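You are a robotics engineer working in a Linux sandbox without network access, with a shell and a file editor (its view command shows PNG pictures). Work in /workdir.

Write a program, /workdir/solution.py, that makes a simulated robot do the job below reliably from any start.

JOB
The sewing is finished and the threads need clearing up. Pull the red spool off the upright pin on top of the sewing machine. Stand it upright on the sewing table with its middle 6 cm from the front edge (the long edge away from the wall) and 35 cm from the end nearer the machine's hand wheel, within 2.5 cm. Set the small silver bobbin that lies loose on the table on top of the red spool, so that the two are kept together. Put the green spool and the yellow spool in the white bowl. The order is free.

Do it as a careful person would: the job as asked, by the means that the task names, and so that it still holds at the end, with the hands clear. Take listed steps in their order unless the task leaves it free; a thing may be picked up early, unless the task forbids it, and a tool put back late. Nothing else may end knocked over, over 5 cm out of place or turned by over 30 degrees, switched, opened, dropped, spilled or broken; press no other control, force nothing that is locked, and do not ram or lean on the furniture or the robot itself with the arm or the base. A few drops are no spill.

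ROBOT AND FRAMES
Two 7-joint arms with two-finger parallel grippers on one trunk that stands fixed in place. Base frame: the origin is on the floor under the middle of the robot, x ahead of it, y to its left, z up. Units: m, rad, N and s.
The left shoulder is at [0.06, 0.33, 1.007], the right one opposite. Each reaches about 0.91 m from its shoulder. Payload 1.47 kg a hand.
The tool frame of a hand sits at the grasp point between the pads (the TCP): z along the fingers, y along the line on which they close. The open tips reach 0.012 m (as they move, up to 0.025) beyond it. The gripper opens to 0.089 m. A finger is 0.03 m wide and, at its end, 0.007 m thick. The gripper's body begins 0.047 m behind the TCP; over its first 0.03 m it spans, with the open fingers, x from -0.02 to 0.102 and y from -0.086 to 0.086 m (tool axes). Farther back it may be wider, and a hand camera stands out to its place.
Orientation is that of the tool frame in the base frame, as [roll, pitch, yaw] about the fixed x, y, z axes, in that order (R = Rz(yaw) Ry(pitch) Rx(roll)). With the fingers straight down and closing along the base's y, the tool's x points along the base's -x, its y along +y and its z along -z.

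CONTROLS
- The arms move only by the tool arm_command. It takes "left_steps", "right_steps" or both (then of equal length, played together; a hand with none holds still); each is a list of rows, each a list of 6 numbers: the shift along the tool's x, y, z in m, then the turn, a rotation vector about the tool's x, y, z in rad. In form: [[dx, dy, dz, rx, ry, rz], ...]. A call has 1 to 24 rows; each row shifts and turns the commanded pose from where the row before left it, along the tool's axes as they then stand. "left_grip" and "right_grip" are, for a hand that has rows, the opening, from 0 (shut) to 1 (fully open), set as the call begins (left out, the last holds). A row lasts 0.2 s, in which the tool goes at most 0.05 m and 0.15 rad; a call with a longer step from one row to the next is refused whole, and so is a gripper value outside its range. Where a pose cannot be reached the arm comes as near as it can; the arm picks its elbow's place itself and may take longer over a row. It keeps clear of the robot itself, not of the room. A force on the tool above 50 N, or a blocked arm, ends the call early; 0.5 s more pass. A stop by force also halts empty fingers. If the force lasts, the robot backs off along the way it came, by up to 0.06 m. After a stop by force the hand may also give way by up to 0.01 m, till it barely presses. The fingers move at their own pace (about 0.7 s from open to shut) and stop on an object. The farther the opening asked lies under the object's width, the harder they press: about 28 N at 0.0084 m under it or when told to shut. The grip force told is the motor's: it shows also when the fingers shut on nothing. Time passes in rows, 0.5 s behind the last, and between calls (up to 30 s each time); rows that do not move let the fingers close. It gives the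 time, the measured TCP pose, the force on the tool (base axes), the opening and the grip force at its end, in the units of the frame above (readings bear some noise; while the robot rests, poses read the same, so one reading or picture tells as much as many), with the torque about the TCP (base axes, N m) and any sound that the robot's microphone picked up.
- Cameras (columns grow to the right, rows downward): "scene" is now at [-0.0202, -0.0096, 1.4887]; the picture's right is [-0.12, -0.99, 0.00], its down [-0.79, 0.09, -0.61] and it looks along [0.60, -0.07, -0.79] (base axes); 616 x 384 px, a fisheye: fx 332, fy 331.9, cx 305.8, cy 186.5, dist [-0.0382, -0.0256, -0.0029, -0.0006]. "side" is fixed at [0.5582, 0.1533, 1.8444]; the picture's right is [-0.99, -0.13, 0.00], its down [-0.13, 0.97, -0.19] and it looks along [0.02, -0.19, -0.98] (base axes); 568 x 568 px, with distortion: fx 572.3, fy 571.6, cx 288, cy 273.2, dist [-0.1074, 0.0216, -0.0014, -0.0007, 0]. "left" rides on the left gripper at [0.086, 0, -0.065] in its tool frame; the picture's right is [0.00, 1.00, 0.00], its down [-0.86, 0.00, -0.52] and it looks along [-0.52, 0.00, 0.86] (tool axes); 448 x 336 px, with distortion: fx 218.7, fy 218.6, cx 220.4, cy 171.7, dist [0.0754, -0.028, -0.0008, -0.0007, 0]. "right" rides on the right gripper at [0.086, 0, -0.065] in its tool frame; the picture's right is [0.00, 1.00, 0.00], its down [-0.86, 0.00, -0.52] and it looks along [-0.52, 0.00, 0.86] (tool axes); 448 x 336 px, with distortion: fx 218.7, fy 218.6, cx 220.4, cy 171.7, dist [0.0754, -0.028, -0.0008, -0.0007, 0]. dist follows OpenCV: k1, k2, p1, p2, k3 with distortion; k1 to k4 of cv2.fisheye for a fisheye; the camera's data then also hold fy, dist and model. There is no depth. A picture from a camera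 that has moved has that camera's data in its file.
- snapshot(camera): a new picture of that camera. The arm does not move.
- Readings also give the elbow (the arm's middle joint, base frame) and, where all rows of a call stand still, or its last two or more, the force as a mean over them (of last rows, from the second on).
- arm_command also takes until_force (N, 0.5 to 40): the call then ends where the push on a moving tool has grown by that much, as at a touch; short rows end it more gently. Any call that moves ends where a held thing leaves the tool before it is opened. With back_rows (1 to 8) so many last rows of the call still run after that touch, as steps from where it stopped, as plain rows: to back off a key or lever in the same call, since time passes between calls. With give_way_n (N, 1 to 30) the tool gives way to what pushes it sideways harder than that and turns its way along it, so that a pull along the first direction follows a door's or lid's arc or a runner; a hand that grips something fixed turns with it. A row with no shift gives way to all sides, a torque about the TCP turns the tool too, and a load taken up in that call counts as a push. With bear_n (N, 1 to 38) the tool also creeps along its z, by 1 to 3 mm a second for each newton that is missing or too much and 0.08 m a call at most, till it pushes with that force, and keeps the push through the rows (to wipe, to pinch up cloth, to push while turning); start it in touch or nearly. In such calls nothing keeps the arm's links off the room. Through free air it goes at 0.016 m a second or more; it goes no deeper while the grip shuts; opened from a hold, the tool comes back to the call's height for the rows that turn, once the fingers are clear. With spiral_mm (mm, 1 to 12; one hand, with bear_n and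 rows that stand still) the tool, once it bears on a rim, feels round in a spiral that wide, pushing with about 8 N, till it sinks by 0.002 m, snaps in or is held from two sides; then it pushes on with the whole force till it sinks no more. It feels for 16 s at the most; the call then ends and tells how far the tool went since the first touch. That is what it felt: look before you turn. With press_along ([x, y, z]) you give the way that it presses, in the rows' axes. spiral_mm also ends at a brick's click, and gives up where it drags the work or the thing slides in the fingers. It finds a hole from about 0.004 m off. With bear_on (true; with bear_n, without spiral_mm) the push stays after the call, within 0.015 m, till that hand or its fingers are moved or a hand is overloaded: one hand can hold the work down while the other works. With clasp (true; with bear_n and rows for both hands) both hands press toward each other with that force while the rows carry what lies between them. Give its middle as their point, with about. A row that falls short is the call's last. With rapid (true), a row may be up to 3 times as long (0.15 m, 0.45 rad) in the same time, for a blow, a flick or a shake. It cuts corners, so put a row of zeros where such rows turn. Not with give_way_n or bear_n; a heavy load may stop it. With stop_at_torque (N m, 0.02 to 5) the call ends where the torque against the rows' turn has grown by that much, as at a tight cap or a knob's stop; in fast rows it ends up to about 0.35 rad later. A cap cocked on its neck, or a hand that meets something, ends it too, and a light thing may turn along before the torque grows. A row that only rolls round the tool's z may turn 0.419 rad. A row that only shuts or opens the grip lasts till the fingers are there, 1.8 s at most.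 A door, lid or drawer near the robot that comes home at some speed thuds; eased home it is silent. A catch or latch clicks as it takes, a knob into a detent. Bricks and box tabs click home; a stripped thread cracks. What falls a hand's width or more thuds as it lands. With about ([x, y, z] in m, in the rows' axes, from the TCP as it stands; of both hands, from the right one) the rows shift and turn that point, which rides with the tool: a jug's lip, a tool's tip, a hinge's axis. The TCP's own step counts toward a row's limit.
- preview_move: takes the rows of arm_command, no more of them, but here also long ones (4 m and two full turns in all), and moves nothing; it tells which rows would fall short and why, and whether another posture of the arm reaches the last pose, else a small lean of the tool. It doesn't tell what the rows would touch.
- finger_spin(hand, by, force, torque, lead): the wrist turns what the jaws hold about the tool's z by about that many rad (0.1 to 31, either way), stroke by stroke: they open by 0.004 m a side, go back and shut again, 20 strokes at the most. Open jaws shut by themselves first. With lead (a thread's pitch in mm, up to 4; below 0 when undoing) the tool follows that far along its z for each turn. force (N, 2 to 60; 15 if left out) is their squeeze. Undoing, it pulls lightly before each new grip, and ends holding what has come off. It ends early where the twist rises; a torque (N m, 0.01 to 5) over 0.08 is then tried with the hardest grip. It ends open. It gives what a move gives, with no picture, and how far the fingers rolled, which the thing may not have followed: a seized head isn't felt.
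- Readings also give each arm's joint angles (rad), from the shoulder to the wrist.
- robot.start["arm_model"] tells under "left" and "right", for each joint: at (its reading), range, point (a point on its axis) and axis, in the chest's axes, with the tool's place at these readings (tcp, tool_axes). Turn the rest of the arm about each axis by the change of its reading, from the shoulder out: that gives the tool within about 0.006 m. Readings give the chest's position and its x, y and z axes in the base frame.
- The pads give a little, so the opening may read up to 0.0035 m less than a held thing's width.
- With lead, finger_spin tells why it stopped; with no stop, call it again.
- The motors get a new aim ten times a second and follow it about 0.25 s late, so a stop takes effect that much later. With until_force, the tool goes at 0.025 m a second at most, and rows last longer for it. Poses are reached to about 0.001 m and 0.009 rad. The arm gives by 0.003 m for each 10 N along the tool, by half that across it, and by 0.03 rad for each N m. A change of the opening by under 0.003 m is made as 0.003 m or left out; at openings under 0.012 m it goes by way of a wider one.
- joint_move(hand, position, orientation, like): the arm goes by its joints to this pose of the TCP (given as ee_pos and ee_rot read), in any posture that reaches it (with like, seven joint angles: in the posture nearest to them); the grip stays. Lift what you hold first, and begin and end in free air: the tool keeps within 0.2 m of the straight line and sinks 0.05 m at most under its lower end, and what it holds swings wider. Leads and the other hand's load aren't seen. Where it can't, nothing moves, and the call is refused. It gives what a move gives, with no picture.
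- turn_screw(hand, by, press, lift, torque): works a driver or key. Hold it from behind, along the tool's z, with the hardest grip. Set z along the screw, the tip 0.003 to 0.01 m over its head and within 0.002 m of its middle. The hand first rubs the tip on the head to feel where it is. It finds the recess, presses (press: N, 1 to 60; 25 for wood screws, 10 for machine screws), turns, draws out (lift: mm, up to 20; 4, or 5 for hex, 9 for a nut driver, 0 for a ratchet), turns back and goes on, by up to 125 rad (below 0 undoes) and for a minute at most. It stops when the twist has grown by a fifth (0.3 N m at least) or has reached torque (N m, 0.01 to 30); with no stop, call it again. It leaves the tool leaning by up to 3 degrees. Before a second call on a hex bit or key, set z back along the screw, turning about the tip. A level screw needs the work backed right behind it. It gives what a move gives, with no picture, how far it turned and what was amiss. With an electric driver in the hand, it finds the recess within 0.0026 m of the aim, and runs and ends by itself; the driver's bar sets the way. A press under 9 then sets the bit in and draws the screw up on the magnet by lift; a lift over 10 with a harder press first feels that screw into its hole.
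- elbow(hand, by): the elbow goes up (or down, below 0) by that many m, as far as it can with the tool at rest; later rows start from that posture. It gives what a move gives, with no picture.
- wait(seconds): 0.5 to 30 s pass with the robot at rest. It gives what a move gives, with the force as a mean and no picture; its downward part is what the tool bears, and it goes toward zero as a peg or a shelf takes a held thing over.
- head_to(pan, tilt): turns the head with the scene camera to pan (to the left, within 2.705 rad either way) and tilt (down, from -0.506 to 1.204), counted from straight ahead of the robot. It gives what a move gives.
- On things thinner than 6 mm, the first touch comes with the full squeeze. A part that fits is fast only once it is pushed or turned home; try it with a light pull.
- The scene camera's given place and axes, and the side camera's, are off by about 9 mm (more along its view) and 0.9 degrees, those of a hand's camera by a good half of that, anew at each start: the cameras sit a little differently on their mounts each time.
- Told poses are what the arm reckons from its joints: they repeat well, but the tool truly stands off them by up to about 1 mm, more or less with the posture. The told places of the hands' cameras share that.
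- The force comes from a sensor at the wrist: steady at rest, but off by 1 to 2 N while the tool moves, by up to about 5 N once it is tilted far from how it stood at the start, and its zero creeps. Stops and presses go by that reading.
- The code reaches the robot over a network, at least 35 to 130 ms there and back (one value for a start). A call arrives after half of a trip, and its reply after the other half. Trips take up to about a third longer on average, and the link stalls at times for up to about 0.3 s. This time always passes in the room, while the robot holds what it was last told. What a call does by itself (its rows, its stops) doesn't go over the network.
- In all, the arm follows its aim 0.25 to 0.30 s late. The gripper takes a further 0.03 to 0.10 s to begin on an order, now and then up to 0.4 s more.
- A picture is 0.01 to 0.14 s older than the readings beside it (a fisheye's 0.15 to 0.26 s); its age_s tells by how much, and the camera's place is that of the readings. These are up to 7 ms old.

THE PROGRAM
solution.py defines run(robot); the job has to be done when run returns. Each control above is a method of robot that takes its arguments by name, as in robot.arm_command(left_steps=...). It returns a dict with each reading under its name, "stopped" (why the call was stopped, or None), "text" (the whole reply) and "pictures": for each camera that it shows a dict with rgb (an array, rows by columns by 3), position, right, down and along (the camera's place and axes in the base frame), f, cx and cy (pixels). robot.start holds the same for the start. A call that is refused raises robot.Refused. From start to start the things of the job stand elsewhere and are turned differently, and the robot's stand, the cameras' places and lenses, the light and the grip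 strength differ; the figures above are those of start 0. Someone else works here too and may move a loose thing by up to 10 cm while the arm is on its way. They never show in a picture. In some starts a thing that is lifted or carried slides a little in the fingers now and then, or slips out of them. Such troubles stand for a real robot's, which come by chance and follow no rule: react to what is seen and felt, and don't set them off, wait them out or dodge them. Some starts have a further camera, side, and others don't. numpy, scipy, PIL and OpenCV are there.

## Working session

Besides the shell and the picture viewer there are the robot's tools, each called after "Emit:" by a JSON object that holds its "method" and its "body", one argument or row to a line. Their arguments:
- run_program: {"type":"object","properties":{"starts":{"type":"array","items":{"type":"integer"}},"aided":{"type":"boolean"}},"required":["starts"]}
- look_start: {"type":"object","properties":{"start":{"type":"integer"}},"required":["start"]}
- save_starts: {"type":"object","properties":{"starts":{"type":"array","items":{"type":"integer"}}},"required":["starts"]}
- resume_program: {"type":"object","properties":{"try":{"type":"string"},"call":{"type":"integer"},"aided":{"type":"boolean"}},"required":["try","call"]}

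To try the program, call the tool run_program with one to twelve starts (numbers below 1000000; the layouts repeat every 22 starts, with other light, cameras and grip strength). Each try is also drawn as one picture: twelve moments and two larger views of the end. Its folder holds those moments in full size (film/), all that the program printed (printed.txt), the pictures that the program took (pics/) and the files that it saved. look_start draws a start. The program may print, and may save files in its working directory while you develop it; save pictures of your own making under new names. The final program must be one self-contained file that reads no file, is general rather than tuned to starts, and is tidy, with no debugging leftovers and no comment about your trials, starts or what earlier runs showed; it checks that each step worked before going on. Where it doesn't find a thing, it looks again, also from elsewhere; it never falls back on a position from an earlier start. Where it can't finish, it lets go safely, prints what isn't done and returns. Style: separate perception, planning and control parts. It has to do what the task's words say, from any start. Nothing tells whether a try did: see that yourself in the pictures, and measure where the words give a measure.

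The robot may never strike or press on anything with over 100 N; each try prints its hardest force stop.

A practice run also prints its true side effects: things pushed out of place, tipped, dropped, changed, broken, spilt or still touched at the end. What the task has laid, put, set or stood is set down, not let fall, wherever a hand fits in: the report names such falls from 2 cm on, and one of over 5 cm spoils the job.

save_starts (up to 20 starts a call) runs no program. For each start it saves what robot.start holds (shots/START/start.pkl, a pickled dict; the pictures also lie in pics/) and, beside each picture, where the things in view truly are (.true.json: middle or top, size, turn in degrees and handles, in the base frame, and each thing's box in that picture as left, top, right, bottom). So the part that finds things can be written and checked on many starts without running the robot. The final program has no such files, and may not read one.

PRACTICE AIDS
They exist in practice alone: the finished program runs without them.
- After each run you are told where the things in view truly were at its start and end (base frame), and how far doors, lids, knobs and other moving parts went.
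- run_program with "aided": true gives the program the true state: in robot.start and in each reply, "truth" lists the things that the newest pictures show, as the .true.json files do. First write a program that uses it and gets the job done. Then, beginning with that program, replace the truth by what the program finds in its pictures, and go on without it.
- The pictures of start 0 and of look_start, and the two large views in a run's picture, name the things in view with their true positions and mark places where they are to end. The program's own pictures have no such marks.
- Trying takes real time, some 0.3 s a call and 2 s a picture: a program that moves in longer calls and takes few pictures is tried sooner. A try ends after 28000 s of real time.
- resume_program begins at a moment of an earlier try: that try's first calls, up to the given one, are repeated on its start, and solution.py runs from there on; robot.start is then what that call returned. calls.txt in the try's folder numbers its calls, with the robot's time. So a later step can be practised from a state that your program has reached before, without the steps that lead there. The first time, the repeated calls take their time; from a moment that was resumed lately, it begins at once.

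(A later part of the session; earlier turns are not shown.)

View /workdir/runs/020_start2204/film.png

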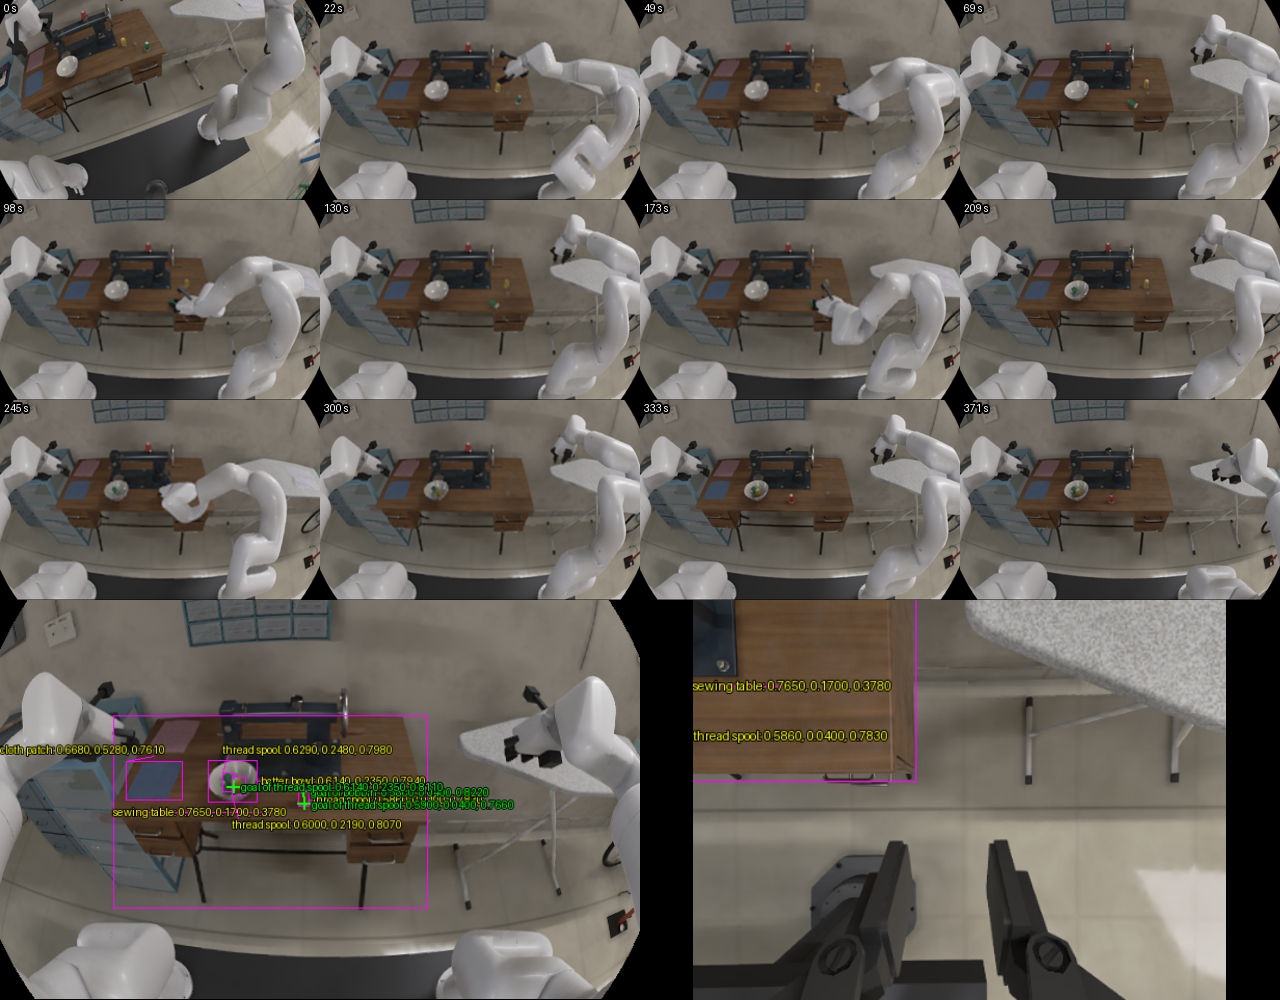

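Emit:
{"method": "run_program", "body": {
  "starts": [2211,2212,2213,2214,2215,2216,2217,2218,2219,2220,2221]
}}

```text
start 2211: the program ran to its end; ended at 254 s after 217 calls; force stops 0; side effects: none; picture: runs/021_start2211/film.png
truly, at the start (base frame, m): thread spool middle [0.765, 0.06, 0.991], turned 0.0 degrees; sewing table middle [0.765, 0.17, 0.378], turned -90.0 degrees; bobbin middle [0.706, -0.255, 0.766], turned 4.0 degrees; thread spool middle [0.618, 0.107, 0.783], turned 21.0 degrees; batter bowl middle [0.595, 0.283, 0.794], turned 16.0 degrees; thread spool middle [0.74, -0.172, 0.783], turned -1.0 degrees
truly, at the end (base frame, m): thread spool middle [0.586, 0.041, 0.783], turned 7.0 degrees; sewing table middle [0.765, 0.17, 0.378], turned -90.0 degrees; bobbin middle [0.586, 0.04, 0.813], turned 32.0 degrees; thread spool middle [0.613, 0.279, 0.802], turned 41.0 degrees; batter bowl middle [0.595, 0.283, 0.794], turned 17.0 degrees; thread spool middle [0.578, 0.273, 0.805], turned 22.0 degrees; cloth patch middle [0.668, 0.528, 0.761], its own corners [[0.587, 0.609, 0.761], [0.588, 0.451, 0.761], [0.745, 0.449, 0.763], [0.744, 0.607, 0.761]], 100% lying open; needle bar middle [0.765, 0.27, 0.826], slid to 0.0 (shut 0.0, open 0.021)
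truly, parts that move: top do key slides from 0 (shut) to 7 (open) mm: -0 at the start, -0 to -0 on the way, -0 at the end; high si key slides from 0 (shut) to 7 (open) mm: -0 at the start, -0 to -0 on the way, -0 at the end; sewing machine wheel turns from 0 (shut) to 360 (open) degrees: 0 at the start, 0 to 0 on the way, 0 at the end; upper right sewing drawer slides from 0 (shut) to 281 (open) mm: 0 at the start, 0 to 0 on the way, 0 at the end; bottom right notions cabinet drawer slides from 0 (shut) to 125 (open) mm: 0 at the start, 0 to 0 on the way, 0 at the end; third right notions cabinet drawer slides from 0 (shut) to 125 (open) mm: 0 at the start, 0 to 0 on the way, 0 at the end; bottom third notions cabinet drawer slides from 0 (shut) to 125 (open) mm: 0 at the start, 0 to 0 on the way, 0 at the end; lower right sewing drawer slides from 0 (shut) to 281 (open) mm: 0 at the start, 0 to 0 on the way, 0 at the end
Done.

start 2212: the program ran to its end; ended at 206 s after 184 calls; force stops 0; side effects: none; picture: runs/021_start2212/film.png
truly, at the start (base frame, m): thread spool middle [0.815, 0.01, 0.991], turned 0.0 degrees; sewing table middle [0.815, 0.12, 0.378], turned -90.0 degrees; bobbin middle [0.591, -0.171, 0.766], turned -97.0 degrees; thread spool middle [0.651, -0.164, 0.783], turned 124.0 degrees; batter bowl middle [0.637, 0.154, 0.794], turned -6.0 degrees; thread spool middle [0.648, -0.225, 0.783], turned -45.0 degrees
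truly, at the end (base frame, m): thread spool middle [0.635, -0.012, 0.783], turned 4.0 degrees; sewing table middle [0.815, 0.12, 0.378], turned -90.0 degrees; bobbin middle [0.634, -0.014, 0.813], turned -85.0 degrees; thread spool middle [0.625, 0.141, 0.802], turned 148.0 degrees; batter bowl middle [0.637, 0.154, 0.794], turned -6.0 degrees; thread spool middle [0.652, 0.164, 0.804], turned -65.0 degrees; top do key middle [0.734, 0.665, 0.915], slid to -0.0 (shut 0.0, open 0.007); cloth patch middle [0.718, 0.478, 0.761], its own corners [[0.637, 0.559, 0.761], [0.638, 0.401, 0.761], [0.795, 0.399, 0.763], [0.794, 0.557, 0.761]], 100% lying open; high si key middle [0.734, 0.69, 0.915], slid to -0.0 (shut 0.0, open 0.007)
truly, parts that move: top do key slides from 0 (shut) to 7 (open) mm: -0 at the start, -0 to -0 on the way, -0 at the end; high si key slides from 0 (shut) to 7 (open) mm: -0 at the start, -0 to -0 on the way, -0 at the end; sewing machine wheel turns from 0 (shut) to 360 (open) degrees: 0 at the start, 0 to 0 on the way, 0 at the end; upper right sewing drawer slides from 0 (shut) to 281 (open) mm: 0 at the start, 0 to 0 on the way, 0 at the end; bottom right notions cabinet drawer slides from 0 (shut) to 125 (open) mm: 0 at the start, 0 to 0 on the way, 0 at the end; third right notions cabinet drawer slides from 0 (shut) to 125 (open) mm: 0 at the start, 0 to 0 on the way, 0 at the end; bottom third notions cabinet drawer slides from 0 (shut) to 125 (open) mm: 0 at the start, 0 to 0 on the way, 0 at the end; lower right sewing drawer slides from 0 (shut) to 281 (open) mm: 0 at the start, 0 to 0 on the way, 0 at the end
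Done.

start 2213: the program ran to its end; ended at 194 s after 179 calls; force stops 0; side effects: none; picture: runs/021_start2213/film.png
truly, at the start (base frame, m): thread spool middle [0.815, 0.06, 0.991], turned 0.0 degrees; sewing table middle [0.815, 0.17, 0.378], turned -90.0 degrees; bobbin middle [0.607, -0.105, 0.766], turned 6.0 degrees; thread spool middle [0.687, -0.066, 0.783], turned 16.0 degrees; batter bowl middle [0.653, 0.157, 0.794], turned -22.0 degrees; thread spool middle [0.739, -0.215, 0.783], turned 142.0 degrees
truly, at the end (base frame, m): thread spool middle [0.636, 0.042, 0.783], turned 6.0 degrees; sewing table middle [0.815, 0.17, 0.378], turned -90.0 degrees; bobbin middle [0.637, 0.042, 0.813], turned 2.0 degrees; thread spool middle [0.666, 0.168, 0.803], turned 32.0 degrees; batter bowl middle [0.653, 0.157, 0.794], turned -22.0 degrees; thread spool middle [0.639, 0.147, 0.802], turned 172.0 degrees
truly, parts that move: sewing machine wheel turns from 0 (shut) to 360 (open) degrees: 0 at the start, 0 to 0 on the way, 0 at the end; upper right sewing drawer slides from 0 (shut) to 281 (open) mm: 0 at the start, 0 to 0 on the way, 0 at the end; bottom right notions cabinet drawer slides from 0 (shut) to 125 (open) mm: 0 at the start, 0 to 0 on the way, 0 at the end; third right notions cabinet drawer slides from 0 (shut) to 125 (open) mm: 0 at the start, 0 to 0 on the way, 0 at the end; bottom third notions cabinet drawer slides from 0 (shut) to 125 (open) mm: 0 at the start, 0 to 0 on the way, 0 at the end; lower right sewing drawer slides from 0 (shut) to 281 (open) mm: 0 at the start, 0 to 0 on the way, 0 at the end; presser foot lever slides from 0 (shut) to 20 (open) mm: 0 at the start, 0 to 0 on the way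, 0 at the end; needle bar slides from 0 (shut) to 21 (open) mm: 0 at the start, 0 to 0 on the way, 0 at the end
Done.

start 2214: the program ran to its end; ended at 354 s after 329 calls; force stops 0; side effects: none; picture: runs/021_start2214/film.png
truly, at the start (base frame, m): thread spool middle [0.815, 0.06, 0.991], turned 0.0 degrees; sewing table middle [0.815, 0.17, 0.378], turned -90.0 degrees; bobbin middle [0.772, -0.286, 0.766], turned -47.0 degrees; thread spool middle [0.617, -0.082, 0.783], turned -23.0 degrees; batter bowl middle [0.672, 0.143, 0.794], turned 83.0 degrees; thread spool middle [0.7, -0.233, 0.783], turned 73.0 degrees
truly, at the end (base frame, m): thread spool middle [0.634, 0.04, 0.783], turned 21.0 degrees; sewing table middle [0.815, 0.17, 0.378], turned -90.0 degrees; bobbin middle [0.74, -0.204, 0.771], turned -77.0 degrees; thread spool middle [0.686, 0.153, 0.802], turned 6.0 degrees; batter bowl middle [0.672, 0.143, 0.794], turned 83.0 degrees; thread spool middle [0.658, 0.133, 0.802], turned 102.0 degrees
truly, parts that move: sewing machine wheel turns from 0 (shut) to 360 (open) degrees: 0 at the start, 0 to 0 on the way, 0 at the end; upper right sewing drawer slides from 0 (shut) to 281 (open) mm: 0 at the start, 0 to 0 on the way, 0 at the end; bottom right notions cabinet drawer slides from 0 (shut) to 125 (open) mm: 0 at the start, 0 to 0 on the way, 0 at the end; third right notions cabinet drawer slides from 0 (shut) to 125 (open) mm: 0 at the start, 0 to 0 on the way, 0 at the end; bottom third notions cabinet drawer slides from 0 (shut) to 125 (open) mm: 0 at the start, 0 to 0 on the way, 0 at the end; lower right sewing drawer slides from 0 (shut) to 281 (open) mm: 0 at the start, 0 to 0 on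 the way, 0 at the end; presser foot lever slides from 0 (shut) to 20 (open) mm: 0 at the start, 0 to 0 on the way, 0 at the end; needle bar slides from 0 (shut) to 21 (open) mm: 0 at the start, 0 to 0 on the way, 0 at the end
Starting over: the load slipped out of the right hand.
Not done: the bobbin on the red spool.

start 2215: the program ran to its end; ended at 221 s after 189 calls; force stops 0; side effects: none; picture: runs/021_start2215/film.png
truly, at the start (base frame, m): thread spool middle [0.765, 0.06, 0.991], turned 0.0 degrees; sewing table middle [0.765, 0.17, 0.378], turned -90.0 degrees; bobbin middle [0.658, -0.192, 0.766], turned 19.0 degrees; thread spool middle [0.59, -0.206, 0.783], turned -109.0 degrees; batter bowl middle [0.594, 0.151, 0.794], turned -17.0 degrees; thread spool middle [0.566, -0.297, 0.783], turned 79.0 degrees
truly, at the end (base frame, m): thread spool middle [0.584, 0.041, 0.783], turned 21.0 degrees; sewing table middle [0.765, 0.17, 0.378], turned -90.0 degrees; bobbin middle [0.585, 0.04, 0.813], turned 43.0 degrees; thread spool middle [0.581, 0.138, 0.802], turned -81.0 degrees; batter bowl middle [0.594, 0.151, 0.794], turned -17.0 degrees; thread spool middle [0.607, 0.162, 0.802], turned 107.0 degrees; cloth patch middle [0.668, 0.528, 0.761], its own corners [[0.587, 0.609, 0.761], [0.588, 0.451, 0.761], [0.745, 0.449, 0.763], [0.744, 0.607, 0.761]], 100% lying open; top do key middle [0.684, 0.715, 0.915], slid to -0.0 (shut 0.0, open 0.007); high si key middle [0.684, 0.74, 0.915], slid to -0.0 (shut 0.0, open 0.007)
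truly, parts that move: top do key slides from 0 (shut) to 7 (open) mm: -0 at the start, -0 to -0 on the way, -0 at the end; sewing machine wheel turns from 0 (shut) to 360 (open) degrees: 0 at the start, 0 to 0 on the way, 0 at the end; upper right sewing drawer slides from 0 (shut) to 281 (open) mm: 0 at the start, 0 to 0 on the way, 0 at the end; bottom right notions cabinet drawer slides from 0 (shut) to 125 (open) mm: 0 at the start, 0 to 0 on the way, 0 at the end; third right notions cabinet drawer slides from 0 (shut) to 125 (open) mm: 0 at the start, 0 to 0 on the way, 0 at the end; bottom third notions cabinet drawer slides from 0 (shut) to 125 (open) mm: 0 at the start, 0 to 0 on the way, 0 at the end; lower right sewing drawer slides from 0 (shut) to 281 (open) mm: 0 at the start, 0 to 0 on the way, 0 at the end; presser foot lever slides from 0 (shut) to 20 (open) mm: 0 at the start, 0 to 0 on the way, 0 at the end
Done.

start 2216: the program ran to its end; ended at 285 s after 253 calls; force stops 0; side effects: none; picture: runs/021_start2216/film.png
truly, at the start (base frame, m): thread spool middle [0.765, 0.01, 0.991], turned 0.0 degrees; sewing table middle [0.765, 0.12, 0.378], turned -90.0 degrees; bobbin middle [0.629, -0.035, 0.766], turned -168.0 degrees; thread spool middle [0.745, -0.141, 0.783], turned -82.0 degrees; batter bowl middle [0.618, 0.289, 0.794], turned 77.0 degrees; thread spool middle [0.792, -0.332, 0.783], turned 162.0 degrees
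truly, at the end (base frame, m): thread spool middle [0.586, -0.01, 0.783], turned -9.0 degrees; sewing table middle [0.765, 0.12, 0.378], turned -90.0 degrees; bobbin middle [0.586, -0.009, 0.813], turned -168.0 degrees; thread spool middle [0.63, 0.29, 0.802], turned -58.0 degrees; batter bowl middle [0.617, 0.288, 0.794], turned 77.0 degrees; thread spool middle [0.597, 0.277, 0.806], turned -155.0 degrees; cloth patch middle [0.668, 0.478, 0.761], its own corners [[0.587, 0.559, 0.761], [0.588, 0.401, 0.761], [0.745, 0.399, 0.763], [0.744, 0.557, 0.761]], 100% lying open
truly, parts that move: top do key slides from 0 (shut) to 7 (open) mm: -0 at the start, -0 to -0 on the way, -0 at the end; high si key slides from 0 (shut) to 7 (open) mm: -0 at the start, -0 to -0 on the way, -0 at the end; high la key slides from 0 (shut) to 7 (open) mm: -0 at the start, -0 to -0 on the way, -0 at the end; high sol key slides from 0 (shut) to 7 (open) mm: -0 at the start, -0 to -0 on the way, -0 at the end; sewing machine wheel turns from 0 (shut) to 360 (open) degrees: 0 at the start, 0 to 0 on the way, 0 at the end; upper right sewing drawer slides from 0 (shut) to 281 (open) mm: 0 at the start, 0 to 0 on the way, 0 at the end; bottom right notions cabinet drawer slides from 0 (shut) to 125 (open) mm: 0 at the start, 0 to 0 on the way, 0 at the end; third right notions cabinet drawer slides from 0 (shut) to 125 (open) mm: 0 at the start, 0 to 0 on the way, 0 at the end
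Starting over: the load slipped out of the left hand.
Done.

start 2217: the program ran to its end; ended at 215 s after 177 calls; force stops 0; side effects: none; picture: runs/021_start2217/film.png
truly, at the start (base frame, m): thread spool middle [0.815, 0.06, 0.991], turned 0.0 degrees; sewing table middle [0.815, 0.17, 0.378], turned -90.0 degrees; bobbin middle [0.588, -0.177, 0.766], turned 177.0 degrees; thread spool middle [0.607, -0.228, 0.783], turned 95.0 degrees; batter bowl middle [0.633, 0.163, 0.794], turned -88.0 degrees; thread spool middle [0.783, -0.114, 0.783], turned 174.0 degrees
truly, at the end (base frame, m): thread spool middle [0.636, 0.04, 0.783], turned 6.0 degrees; sewing table middle [0.815, 0.17, 0.378], turned -90.0 degrees; bobbin middle [0.637, 0.039, 0.813], turned -166.0 degrees; thread spool middle [0.646, 0.173, 0.802], turned 135.0 degrees; batter bowl middle [0.633, 0.163, 0.794], turned -88.0 degrees; thread spool middle [0.619, 0.151, 0.805], turned -162.0 degrees
truly, parts that move: sewing machine wheel turns from 0 (shut) to 360 (open) degrees: 0 at the start, 0 to 0 on the way, 0 at the end; upper right sewing drawer slides from 0 (shut) to 281 (open) mm: 0 at the start, 0 to 0 on the way, 0 at the end; bottom right notions cabinet drawer slides from 0 (shut) to 125 (open) mm: 0 at the start, 0 to 0 on the way, 0 at the end; third right notions cabinet drawer slides from 0 (shut) to 125 (open) mm: 0 at the start, 0 to 0 on the way, 0 at the end; bottom third notions cabinet drawer slides from 0 (shut) to 125 (open) mm: 0 at the start, 0 to 0 on the way, 0 at the end; second right notions cabinet drawer slides from 0 (shut) to 125 (open) mm: 0 at the start, 0 to 0 on the way, 0 at the end; third third notions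 cabinet drawer slides from 0 (shut) to 125 (open) mm: 0 at the start, 0 to 0 on the way, 0 at the end; lower right sewing drawer slides from 0 (shut) to 281 (open) mm: 0 at the start, 0 to 0 on the way, 0 at the end
Done.

start 2218: the program ran to its end; ended at 197 s after 177 calls; force stops 0; side effects: none; picture: runs/021_start2218/film.png
truly, at the start (base frame, m): thread spool middle [0.815, 0.06, 0.991], turned 0.0 degrees; sewing table middle [0.815, 0.17, 0.378], turned -90.0 degrees; bobbin middle [0.708, -0.28, 0.766], turned 170.0 degrees; thread spool middle [0.8, -0.119, 0.783], turned -102.0 degrees; batter bowl middle [0.664, 0.223, 0.794], turned -174.0 degrees; thread spool middle [0.823, -0.266, 0.783], turned -60.0 degrees
truly, at the end (base frame, m): thread spool middle [0.635, 0.04, 0.783], turned 5.0 degrees; sewing table middle [0.815, 0.17, 0.378], turned -90.0 degrees; bobbin middle [0.636, 0.039, 0.813], turned -161.0 degrees; thread spool middle [0.678, 0.233, 0.802], turned -76.0 degrees; batter bowl middle [0.664, 0.223, 0.794], turned -174.0 degrees; thread spool middle [0.651, 0.21, 0.802], turned -21.0 degrees
truly, parts that move: sewing machine wheel turns from 0 (shut) to 360 (open) degrees: 0 at the start, 0 to 0 on the way, 0 at the end; upper right sewing drawer slides from 0 (shut) to 281 (open) mm: 0 at the start, 0 to 0 on the way, 0 at the end; bottom right notions cabinet drawer slides from 0 (shut) to 125 (open) mm: 0 at the start, 0 to 0 on the way, 0 at the end; third right notions cabinet drawer slides from 0 (shut) to 125 (open) mm: 0 at the start, 0 to 0 on the way, 0 at the end; bottom third notions cabinet drawer slides from 0 (shut) to 125 (open) mm: 0 at the start, 0 to 0 on the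 way, 0 at the end; lower right sewing drawer slides from 0 (shut) to 281 (open) mm: 0 at the start, 0 to 0 on the way, 0 at the end; presser foot lever slides from 0 (shut) to 20 (open) mm: 0 at the start, 0 to 0 on the way, 0 at the end; needle bar slides from 0 (shut) to 21 (open) mm: 0 at the start, 0 to 0 on the way, 0 at the end
Done.

start 2219: the program ran to its end; ended at 318 s after 297 calls; force stops 0; side effects: none; picture: runs/021_start2219/film.png
truly, at the start (base frame, m): thread spool middle [0.815, 0.01, 0.991], turned 0.0 degrees; sewing table middle [0.815, 0.12, 0.378], turned -90.0 degrees; bobbin middle [0.732, -0.317, 0.766], turned 43.0 degrees; thread spool middle [0.701, -0.034, 0.783], turned 2.0 degrees; batter bowl middle [0.648, 0.23, 0.794], turned 165.0 degrees; thread spool middle [0.699, -0.155, 0.783], turned -151.0 degrees
truly, at the end (base frame, m): thread spool middle [0.637, -0.009, 0.783], turned 3.0 degrees; sewing table middle [0.815, 0.12, 0.378], turned -90.0 degrees; bobbin middle [0.636, -0.009, 0.813], turned -69.0 degrees; thread spool middle [0.635, 0.219, 0.802], turned 21.0 degrees; batter bowl middle [0.648, 0.23, 0.794], turned 166.0 degrees; thread spool middle [0.659, 0.241, 0.802], turned -126.0 degrees; top do key middle [0.734, 0.665, 0.915], slid to -0.0 (shut 0.0, open 0.007); cloth patch middle [0.718, 0.478, 0.761], its own corners [[0.637, 0.559, 0.761], [0.638, 0.401, 0.761], [0.795, 0.399, 0.763], [0.794, 0.557, 0.761]], 100% lying open
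truly, parts that move: top do key slides from 0 (shut) to 7 (open) mm: -0 at the start, -0 to -0 on the way, -0 at the end; high si key slides from 0 (shut) to 7 (open) mm: -0 at the start, -0 to -0 on the way, -0 at the end; sewing machine wheel turns from 0 (shut) to 360 (open) degrees: 0 at the start, 0 to 0 on the way, 0 at the end; upper right sewing drawer slides from 0 (shut) to 281 (open) mm: 0 at the start, 0 to 0 on the way, 0 at the end; bottom right notions cabinet drawer slides from 0 (shut) to 125 (open) mm: 0 at the start, 0 to 0 on the way, 0 at the end; third right notions cabinet drawer slides from 0 (shut) to 125 (open) mm: 0 at the start, 0 to 0 on the way, 0 at the end; bottom third notions cabinet drawer slides from 0 (shut) to 125 (open) mm: 0 at the start, 0 to 0 on the way, 0 at the end; second right notions cabinet drawer slides from 0 (shut) to 125 (open) mm: 0 at the start, 0 to 0 on the way, 0 at the end
Starting over: the load slipped out of the right hand.
Starting over: the load slipped out of the right hand.
Starting over: the load slipped out of the right hand.
Starting over: the load slipped out of the right hand.
Starting over: the load slipped out of the right hand.
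Done.

start 2220: the program ran to its end; ended at 219 s after 183 calls; force stops 0; side effects: none; picture: runs/021_start2220/film.png
truly, at the start (base frame, m): thread spool middle [0.765, 0.06, 0.991], turned 0.0 degrees; sewing table middle [0.765, 0.17, 0.378], turned -90.0 degrees; bobbin middle [0.79, -0.237, 0.766], turned 4.0 degrees; thread spool middle [0.668, -0.103, 0.783], turned -88.0 degrees; batter bowl middle [0.591, 0.261, 0.794], turned -46.0 degrees; thread spool middle [0.705, -0.263, 0.783], turned -16.0 degrees
truly, at the end (base frame, m): thread spool middle [0.585, 0.04, 0.783], turned 8.0 degrees; sewing table middle [0.765, 0.17, 0.378], turned -90.0 degrees; bobbin middle [0.584, 0.041, 0.813], turned 32.0 degrees; thread spool middle [0.601, 0.274, 0.802], turned -65.0 degrees; batter bowl middle [0.591, 0.261, 0.794], turned -46.0 degrees; thread spool middle [0.58, 0.25, 0.802], turned 19.0 degrees; cloth patch middle [0.668, 0.528, 0.761], its own corners [[0.587, 0.609, 0.761], [0.588, 0.451, 0.761], [0.745, 0.449, 0.763], [0.744, 0.607, 0.761]], 100% lying open
truly, parts that move: top do key slides from 0 (shut) to 7 (open) mm: -0 at the start, -0 to -0 on the way, -0 at the end; sewing machine wheel turns from 0 (shut) to 360 (open) degrees: 0 at the start, 0 to 0 on the way, 0 at the end; upper right sewing drawer slides from 0 (shut) to 281 (open) mm: 0 at the start, 0 to 0 on the way, 0 at the end; bottom right notions cabinet drawer slides from 0 (shut) to 125 (open) mm: 0 at the start, 0 to 0 on the way, 0 at the end; third right notions cabinet drawer slides from 0 (shut) to 125 (open) mm: 0 at the start, 0 to 0 on the way, 0 at the end; lower right sewing drawer slides from 0 (shut) to 281 (open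) mm: 0 at the start, 0 to 0 on the way, 0 at the end; presser foot lever slides from 0 (shut) to 20 (open) mm: 0 at the start, 0 to 0 on the way, 0 at the end; bottom third notions cabinet drawer slides from 0 (shut) to 125 (open) mm: 0 at the start, 0 to 0 on the way, 0 at the end
Done.

start 2221: the program ran to its end; ended at 187 s after 169 calls; force stops 0; side effects: none; picture: runs/021_start2221/film.png
truly, at the start (base frame, m): thread spool middle [0.765, 0.01, 0.991], turned 0.0 degrees; sewing table middle [0.765, 0.12, 0.378], turned -90.0 degrees; bobbin middle [0.739, -0.255, 0.766], turned -119.0 degrees; thread spool middle [0.637, -0.092, 0.783], turned -15.0 degrees; batter bowl middle [0.596, 0.12, 0.794], turned -110.0 degrees; thread spool middle [0.689, -0.278, 0.783], turned -111.0 degrees; top do key middle [0.684, 0.665, 0.915], slid to -0.0 (shut 0.0, open 0.007); high si key middle [0.684, 0.69, 0.915], slid to -0.0 (shut 0.0, open 0.007); high la key middle [0.684, 0.715, 0.915], slid to -0.0 (shut 0.0, open 0.007); high sol key middle [0.684, 0.74, 0.915], slid to -0.0 (shut 0.0, open 0.007); high fa key middle [0.684, 0.765, 0.915], slid to -0.0 (shut 0.0, open 0.007); high mi key middle [0.684, 0.79, 0.915], slid to -0.0 (shut 0.0, open 0.007); high la sharp key middle [0.74, 0.702, 0.92], slid to -0.0 (shut 0.0, open 0.007); high re key middle [0.684, 0.815, 0.915], slid to -0.0 (shut 0.0, open 0.007); high sol sharp key middle [0.74, 0.727, 0.92], slid to -0.0 (shut 0.0, open 0.007); high fa sharp key middle [0.74, 0.752, 0.92], slid to -0.0 (shut 0.0, open 0.007)
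truly, at the end (base frame, m): thread spool middle [0.587, -0.01, 0.783], turned 7.0 degrees; sewing table middle [0.765, 0.12, 0.378], turned -90.0 degrees; bobbin middle [0.587, -0.008, 0.813], turned -94.0 degrees; thread spool middle [0.61, 0.131, 0.802], turned 3.0 degrees; batter bowl middle [0.596, 0.12, 0.794], turned -109.0 degrees; thread spool middle [0.584, 0.107, 0.802], turned -86.0 degrees; top do key middle [0.684, 0.665, 0.915], slid to -0.0 (shut 0.0, open 0.007); cloth patch middle [0.668, 0.478, 0.761], its own corners [[0.587, 0.559, 0.761], [0.588, 0.401, 0.761], [0.745, 0.399, 0.763], [0.744, 0.557, 0.761]], 100% lying open; high si key middle [0.684, 0.69, 0.915], slid to -0.0 (shut 0.0, open 0.007); high la key middle [0.684, 0.715, 0.915], slid to -0.0 (shut 0.0, open 0.007)
truly, parts that move: top do key slides from 0 (shut) to 7 (open) mm: -0 at the start, -0 to -0 on the way, -0 at the end; high si key slides from 0 (shut) to 7 (open) mm: -0 at the start, -0 to -0 on the way, -0 at the end; high la key slides from 0 (shut) to 7 (open) mm: -0 at the start, -0 to -0 on the way, -0 at the end; high sol key slides from 0 (shut) to 7 (open) mm: -0 at the start, -0 to -0 on the way, -0 at the end; high fa key slides from 0 (shut) to 7 (open) mm: -0 at the start, -0 to -0 on the way, -0 at the end; high mi key slides from 0 (shut) to 7 (open) mm: -0 at the start, -0 to -0 on the way, -0 at the end; high la sharp key slides from 0 (shut) to 7 (open) mm: -0 at the start, -0 to -0 on the way, -0 at the end; high re key slides from 0 (shut) to 7 (open) mm: -0 at the start, -0 to -0 on the way, -0 at the end
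Done.
```

```bash
cd /workdir && md5sum solution.py dev/final_a.py && ls runs | tail -15 && ls runs/021_start2214 && ls runs/021_start2214/pics | wc -l && cat runs/021_start2214/printed.txt | tail -30 && echo ---- && cat runs/021_start2219/printed.txt | tail -30
```

```text
4378efd562a003c9eaa536ed79f87f4b  solution.py
4378efd562a003c9eaa536ed79f87f4b  dev/final_a.py
020_start2207
020_start2208
020_start2209
020_start2210
021_start2211
021_start2212
021_start2213
021_start2214
021_start2215
021_start2216
021_start2217
021_start2218
021_start2219
021_start2220
021_start2221
calls.txt
film
film.png
pics
printed.txt
solution.py
124
Starting over: the load slipped out of the right hand.
Not done: the bobbin on the red spool.
----
Starting over: the load slipped out of the right hand.
Starting over: the load slipped out of the right hand.
Starting over: the load slipped out of the right hand.
Starting over: the load slipped out of the right hand.
Starting over: the load slipped out of the right hand.
Done.
```

```bash
cd /workdir && wc -l src/*.py && cat src/a_head.py && cat src/b_model.py
```

```text
   34 src/a_head.py
  246 src/b_model.py
  655 src/c_percept.py
  316 src/d_plan.py
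  172 src/e_ctrl.py
  426 src/f_job.py
 1849 total
"""Clear up the threads at a sewing table.

The green and the yellow spool go into the bowl, the red spool goes from the machine's pin to
its spot on the table, and the bobbin goes on top of the red spool.

Parts: models (shapes of the furniture, the things and the hand), perception (camera
calibration against the table's edges, finding things), planning (grasps, placements, routes),
control (moves, touch, grip) and the job itself.

Perception and planning work in the table frame. Its origin lies on the table top under the
machine's spool pin, x points to the wall, y away from the hand wheel and z up. A hand's pose is
[x, y, z, azimuth, tilt]: the jaws close along a level line, and the fingers lean by the tilt
from straight down toward the azimuth, with the camera on the far side.
"""
import contextlib
import heapq
import itertools
import math
from dataclasses import dataclass, field, replace

import cv2
import numpy as np
from scipy import ndimage
from scipy.sparse.csgraph import dijkstra
from scipy.spatial.transform import Rotation

UP = np.array([0.0, 0.0, 1.0])
HANDS = ("right", "left")


class Trouble(Exception):
    """A step did not work; the job looks again and goes on from what it sees."""


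# ======================================================================================
# Models
# ======================================================================================

def heading(azimuth):
    return np.array([math.cos(azimuth), math.sin(azimuth), 0.0])


def wrap(angle):
    return (angle + math.pi) % math.tau - math.pi


def circle(centre, axis, radius, count=20):
    u = np.cross(axis, UP if abs(axis[2]) < 0.9 else heading(0.0))
    u /= np.linalg.norm(u)
    angles = np.linspace(0, math.tau, count, endpoint=False)[:, None]
    return centre + radius * (np.cos(angles) * u + np.sin(angles) * np.cross(axis, u))


class Box:
    def __init__(self, xs, ys, zs):
        low, high = np.array([xs, ys, zs], float).T
        self.centre, self.half = (low + high) / 2, (high - low) / 2
        self.outline = np.array(list(itertools.product(xs, ys, zs)), float)

    def distance(self, points):
        gaps = [np.abs(points[..., i] - self.centre[i]) - self.half[i] for i in range(3)]
        outside = np.sqrt(sum(np.maximum(gap, 0) ** 2 for gap in gaps))
        return outside + np.minimum(np.maximum.reduce(gaps), 0)


class Cylinder:
    def __init__(self, start, end, radius):
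        start, end = np.array(start, float), np.array(end, float)
        self.centre, self.half = (start + end) / 2, np.linalg.norm(end - start) / 2
        self.axis, self.radius = (end - self.centre) / self.half, radius
        self.outline = np.vstack([circle(point, self.axis, radius) for point in (start, end)])

    def distance(self, points):
        offset = points - self.centre
        along = offset @ self.axis
        across = np.sqrt(np.maximum(offset ** 2 @ np.ones(3) - along ** 2, 0)) - self.radius
        along = np.abs(along) - self.half
        inside = np.minimum(np.maximum(along, across), 0)
        return np.hypot(np.maximum(along, 0), np.maximum(across, 0)) + inside


class Bowl:
    RADIUS, HEIGHT, FLOOR, WALL = 0.067, 0.068, 0.019, 0.004
    PROFILE = np.array([(0.0, 0.015), (0.034, 0.015), (0.05, 0.026), (0.06, 0.043), (0.065, 0.065)])

    name, axis = "bowl", UP

    def __init__(self, xy):
        self.centre = np.array([xy[0], xy[1], 0.0])
        self.rim = circle(self.centre + self.HEIGHT * UP, UP, self.RADIUS, 40)
        self.outline = np.vstack([circle(self.centre + z * UP, UP, r, 40) for r, z in
                                  ((self.RADIUS, self.HEIGHT), (0.06, 0.04), (0.032, 0.0))])

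    def distance(self, points):
        offset = points - self.centre
        r, z = np.hypot(offset[..., 0], offset[..., 1]), offset[..., 2]
        nearest = np.inf
        for (r0, z0), (dr, dz) in zip(self.PROFILE, np.diff(self.PROFILE, axis=0)):
            share = np.clip(((r - r0) * dr + (z - z0) * dz) / (dr ** 2 + dz ** 2), 0, 1)
            nearest = np.minimum(nearest, np.hypot(r - r0 - share * dr, z - z0 - share * dz))
        return nearest - self.WALL

    def solid(self, margin=0.0):
        grown = Bowl(self.centre)
        grown.outline = np.vstack([self.outline + margin * heading(a) for a in np.arange(4) * math.pi / 2])
        return grown

    def holds(self, point):
        return np.linalg.norm((point - self.centre)[:2]) < 0.055 and point[2] < self.HEIGHT


@dataclass(frozen=True)
class Kind:
    radius: float
    half: float        # half its length
    cap: float         # how far a cap stands out at its top
    width: float       # between the jaws when held
    tip_height: float  # of the finger tips over its foot when it is gripped upright
    tilt: float        # of the fingers that suits it best
    slide: float       # how far it can slide down between the pads and still be held


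SPOOL = Kind(radius=0.015, half=0.0235, cap=0.0045, width=0.0272, tip_height=0.019, tilt=0.6, slide=0.028)
BOBBIN = Kind(radius=0.0105, half=0.006, cap=0.0, width=0.0207, tip_height=0.002, tilt=0.75, slide=0.01)
SPOOLS = ("green", "yellow", "red")


@dataclass
class Thing:
    name: str
    centre: np.ndarray
    axis: np.ndarray = field(default_factory=UP.copy)  # from its foot to its top

    @property
    def kind(self):
        return SPOOL if self.name in SPOOLS else BOBBIN

    @property
    def upright(self):
        return (self.axis[2] if self.kind is SPOOL else abs(self.axis[2])) > 0.9

    @property
    def bottom(self):
        level = math.hypot(*self.axis[:2])
        return self.centre[2] - self.kind.half * abs(self.axis[2]) - self.kind.radius * level

    @property
    def width(self):
        """Between the jaws, for a thing in the tool frame."""
        return 2 * self.kind.half if abs(self.axis[1]) > 0.9 else self.kind.width

    def at(self, along):
        return self.centre + along * self.axis

    def solid(self, margin=0.0):
        half = self.kind.half + margin
        return Cylinder(self.at(-half), self.at(half + self.kind.cap), self.kind.radius + margin)

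    def in_tool(self, pose):
        axes = tool_axes(pose)
        return Thing(self.name, (self.centre - pose[:3]) @ axes, self.axis @ axes)

    def gripped(self, pose):
        """The thing in the tool frame, once the jaws have centred it and turned it square."""
        held = self.in_tool(pose)
        axis = held.axis * ((0, 1, 0) if abs(held.axis[1]) > 0.9 else (1, 0, 1))
        return Thing(self.name, held.centre * (1, 0, 1), axis / np.linalg.norm(axis))

    def from_tool(self, pose):
        axes = tool_axes(pose)
        return Thing(self.name, pose[:3] + axes @ self.centre, axes @ self.axis)


def displacement(thing, other):
    """How far apart two poses of a thing are."""
    turn = np.linalg.norm(thing.axis - other.axis if thing.name == "red" else np.cross(thing.axis, other.axis))
    return np.linalg.norm(thing.centre - other.centre) + SPOOL.radius * turn


USUAL_TABLE_HEIGHT = 0.76
TABLE_X, TABLE_Y = (-0.24, 0.24), (-0.37, 0.59)
PLATE_X, PLATE_Y, PLATE_TOP = (-0.09, 0.09), (-0.13, 0.26), 0.004
PIN_SEAT = 0.208  # height of a spool's foot on the pin
RED_SPOT = np.array([TABLE_X[0] + 0.06, TABLE_Y[0] + 0.35, 0.0])

TABLE = Box(TABLE_X, TABLE_Y, (-0.3, 0.0))
PLATE = Box(np.add(PLATE_X, (-0.001, 0.001)), np.add(PLATE_Y, (-0.001, 0.001)), (-0.1, PLATE_TOP))
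BOLTS = [Cylinder((x, y, 0.0), (x, y, 0.008), 0.009)
         for x in (-0.075, 0.075) for y in (-0.1125, 0.04)]
MACHINE = [
    Cylinder((0, -0.06, 0), (0, -0.06, 0.16), 0.033),          # pillar
    Box((-0.071, -0.02), (-0.079, -0.039), (0.084, 0.104)),    # bobbin winder
    Cylinder((0, -0.11, 0.175), (0, 0.18, 0.175), 0.028),      # arm
    Box((-0.045, 0.035), (0.165, 0.255), (0.0, 0.21)),         # head, needle and lever
    Cylinder((0, -0.137, 0.175), (0, -0.115, 0.175), 0.076),   # hand wheel
    Cylinder((0, -0.195, 0.11), (0, -0.13, 0.11), 0.011),      # crank
    Cylinder((0, 0, 0.19), (0, 0, 0.221), 0.021),              # seat of the pin
]
ROOM = [
    Box((0.24, 0.6), (-2, 2), (-1, 2)),                        # wall
    Box((0.07, 0.3), (-0.1, 0.33), (0.34, 0.7)),               # cabinet over the machine
    Box((-0.16, 0.03), (-0.6, -0.46), (0.1, 0.16)),            # nose of the ironing board
    Box((-0.28, 0.2), (-1.5, -0.56), (-1, 0.16)),              # ironing board
    Box((-0.3, 0.3), (0.6, 1.5), (-1, 0.22)),                  # shelf beside the table
]


def within(point, xs, ys, margin=0.0):
    return (xs[0] - margin <= point[0] <= xs[1] + margin
            and ys[0] - margin <= point[1] <= ys[1] + margin)


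def ground_height(point):
    return PLATE_TOP if within(point, PLATE_X, PLATE_Y) else 0.0


def stands_on_table(spool):
    return spool is not None and spool.upright and spool.bottom < 0.01


def tool_axes(poses):
    """The tool's axes, as columns, for one pose or an array of them."""
    poses = np.asarray(poses, float)
    ca, sa, ct, st = (f(poses[..., i]) for i in (3, 4) for f in (np.cos, np.sin))
    x = np.stack([ca * ct, sa * ct, st], -1)
    y = np.stack([sa, -ca, np.zeros_like(ca)], -1)
    z = np.stack([ca * st, sa * st, -ct], -1)
    return np.stack([x, y, z], -1)


def shifted(pose, shift):
    return pose + np.r_[shift, 0.0, 0.0]


FINGER_HALF_WIDTH = 0.015
CAMERA_IN_TOOL = np.array([0.086, 0.0, -0.065])
WRIST_BACK, WRIST_OFFSET = 0.247, 0.076


def finger_tip(opening):
    """How far the tips reach beyond the TCP; the linkage pushes them out as they close."""
    return math.sqrt(0.055 ** 2 - (opening / 2 - 0.009) ** 2) - 0.0303


def finger_outlines(opening):
    """Corners of the fingers' tips and roots in the tool frame."""
    tip, half = finger_tip(opening), FINGER_HALF_WIDTH
    return [Box((-half, half), (side * opening / 2, side * (opening / 2 + thick)), zs).outline
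            for side in (-1, 1)
            for thick, zs in ((0.007, (tip - 0.02, tip)), (0.012, (tip - 0.04, tip - 0.016)),
                              (0.036, (tip - 0.075, tip - 0.04)))]


def hand_spheres(opening):
    """Spheres (x, y, z, radius) in the tool frame that cover the hand and any wrist posture."""
    tip, gap = finger_tip(opening), opening / 2
    link = np.linspace((gap + 0.003, tip - 0.043), (0.043 + 0.36 * opening, -0.045 - 0.2 * opening), 4)
    spheres = []
    for side in (-1, 1):
        for x in np.linspace(-FINGER_HALF_WIDTH, FINGER_HALF_WIDTH, 4):
            spheres += [(x, side * (gap + out), tip - back, 0.0) for out, back in
                        ((0, 0), (0.007, 0), (0, 0.01), (0.012, 0.011), (0, 0.02), (0.0145, 0.02),
                         (0, 0.03), (0.0145, 0.03))]
        spheres += [(x, side * y, z, 0.012) for x in (-0.005, 0.005) for y, z in link]
        spheres += [(0, side * y, -0.068, radius) for y, radius in ((0.01, 0.023), (0.03, 0.023), (0.05, 0.018))]
    spheres += [(*CAMERA_IN_TOOL, 0.023), (0.065, 0, -0.09, 0.012)]
    spheres += [(0, 0, z, 0.042) for z in (-0.165, -0.19, -0.215)]
    for offset, back, radius, count in ((0.046, 0.091, 0.01, 18), (0.03, 0.112, 0.026, 9), (0.03, 0.135, 0.026, 9),
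                                        (0.035, 0.22, 0.045, 8), (WRIST_OFFSET, WRIST_BACK, 0.047, 10)):
        spheres += [(*point, radius) for point in circle(-back * UP, UP, offset, count)]
    return np.array(spheres)


def held_points(held):
    """Points on a held thing, as spheres of no radius in the tool frame."""
    rings = [circle(held.at(share * held.kind.half), held.axis, held.kind.radius, 10)
             for share in (-1, 0, 1)]
    return np.pad(np.vstack(rings), ((0, 0), (0, 1)))
```

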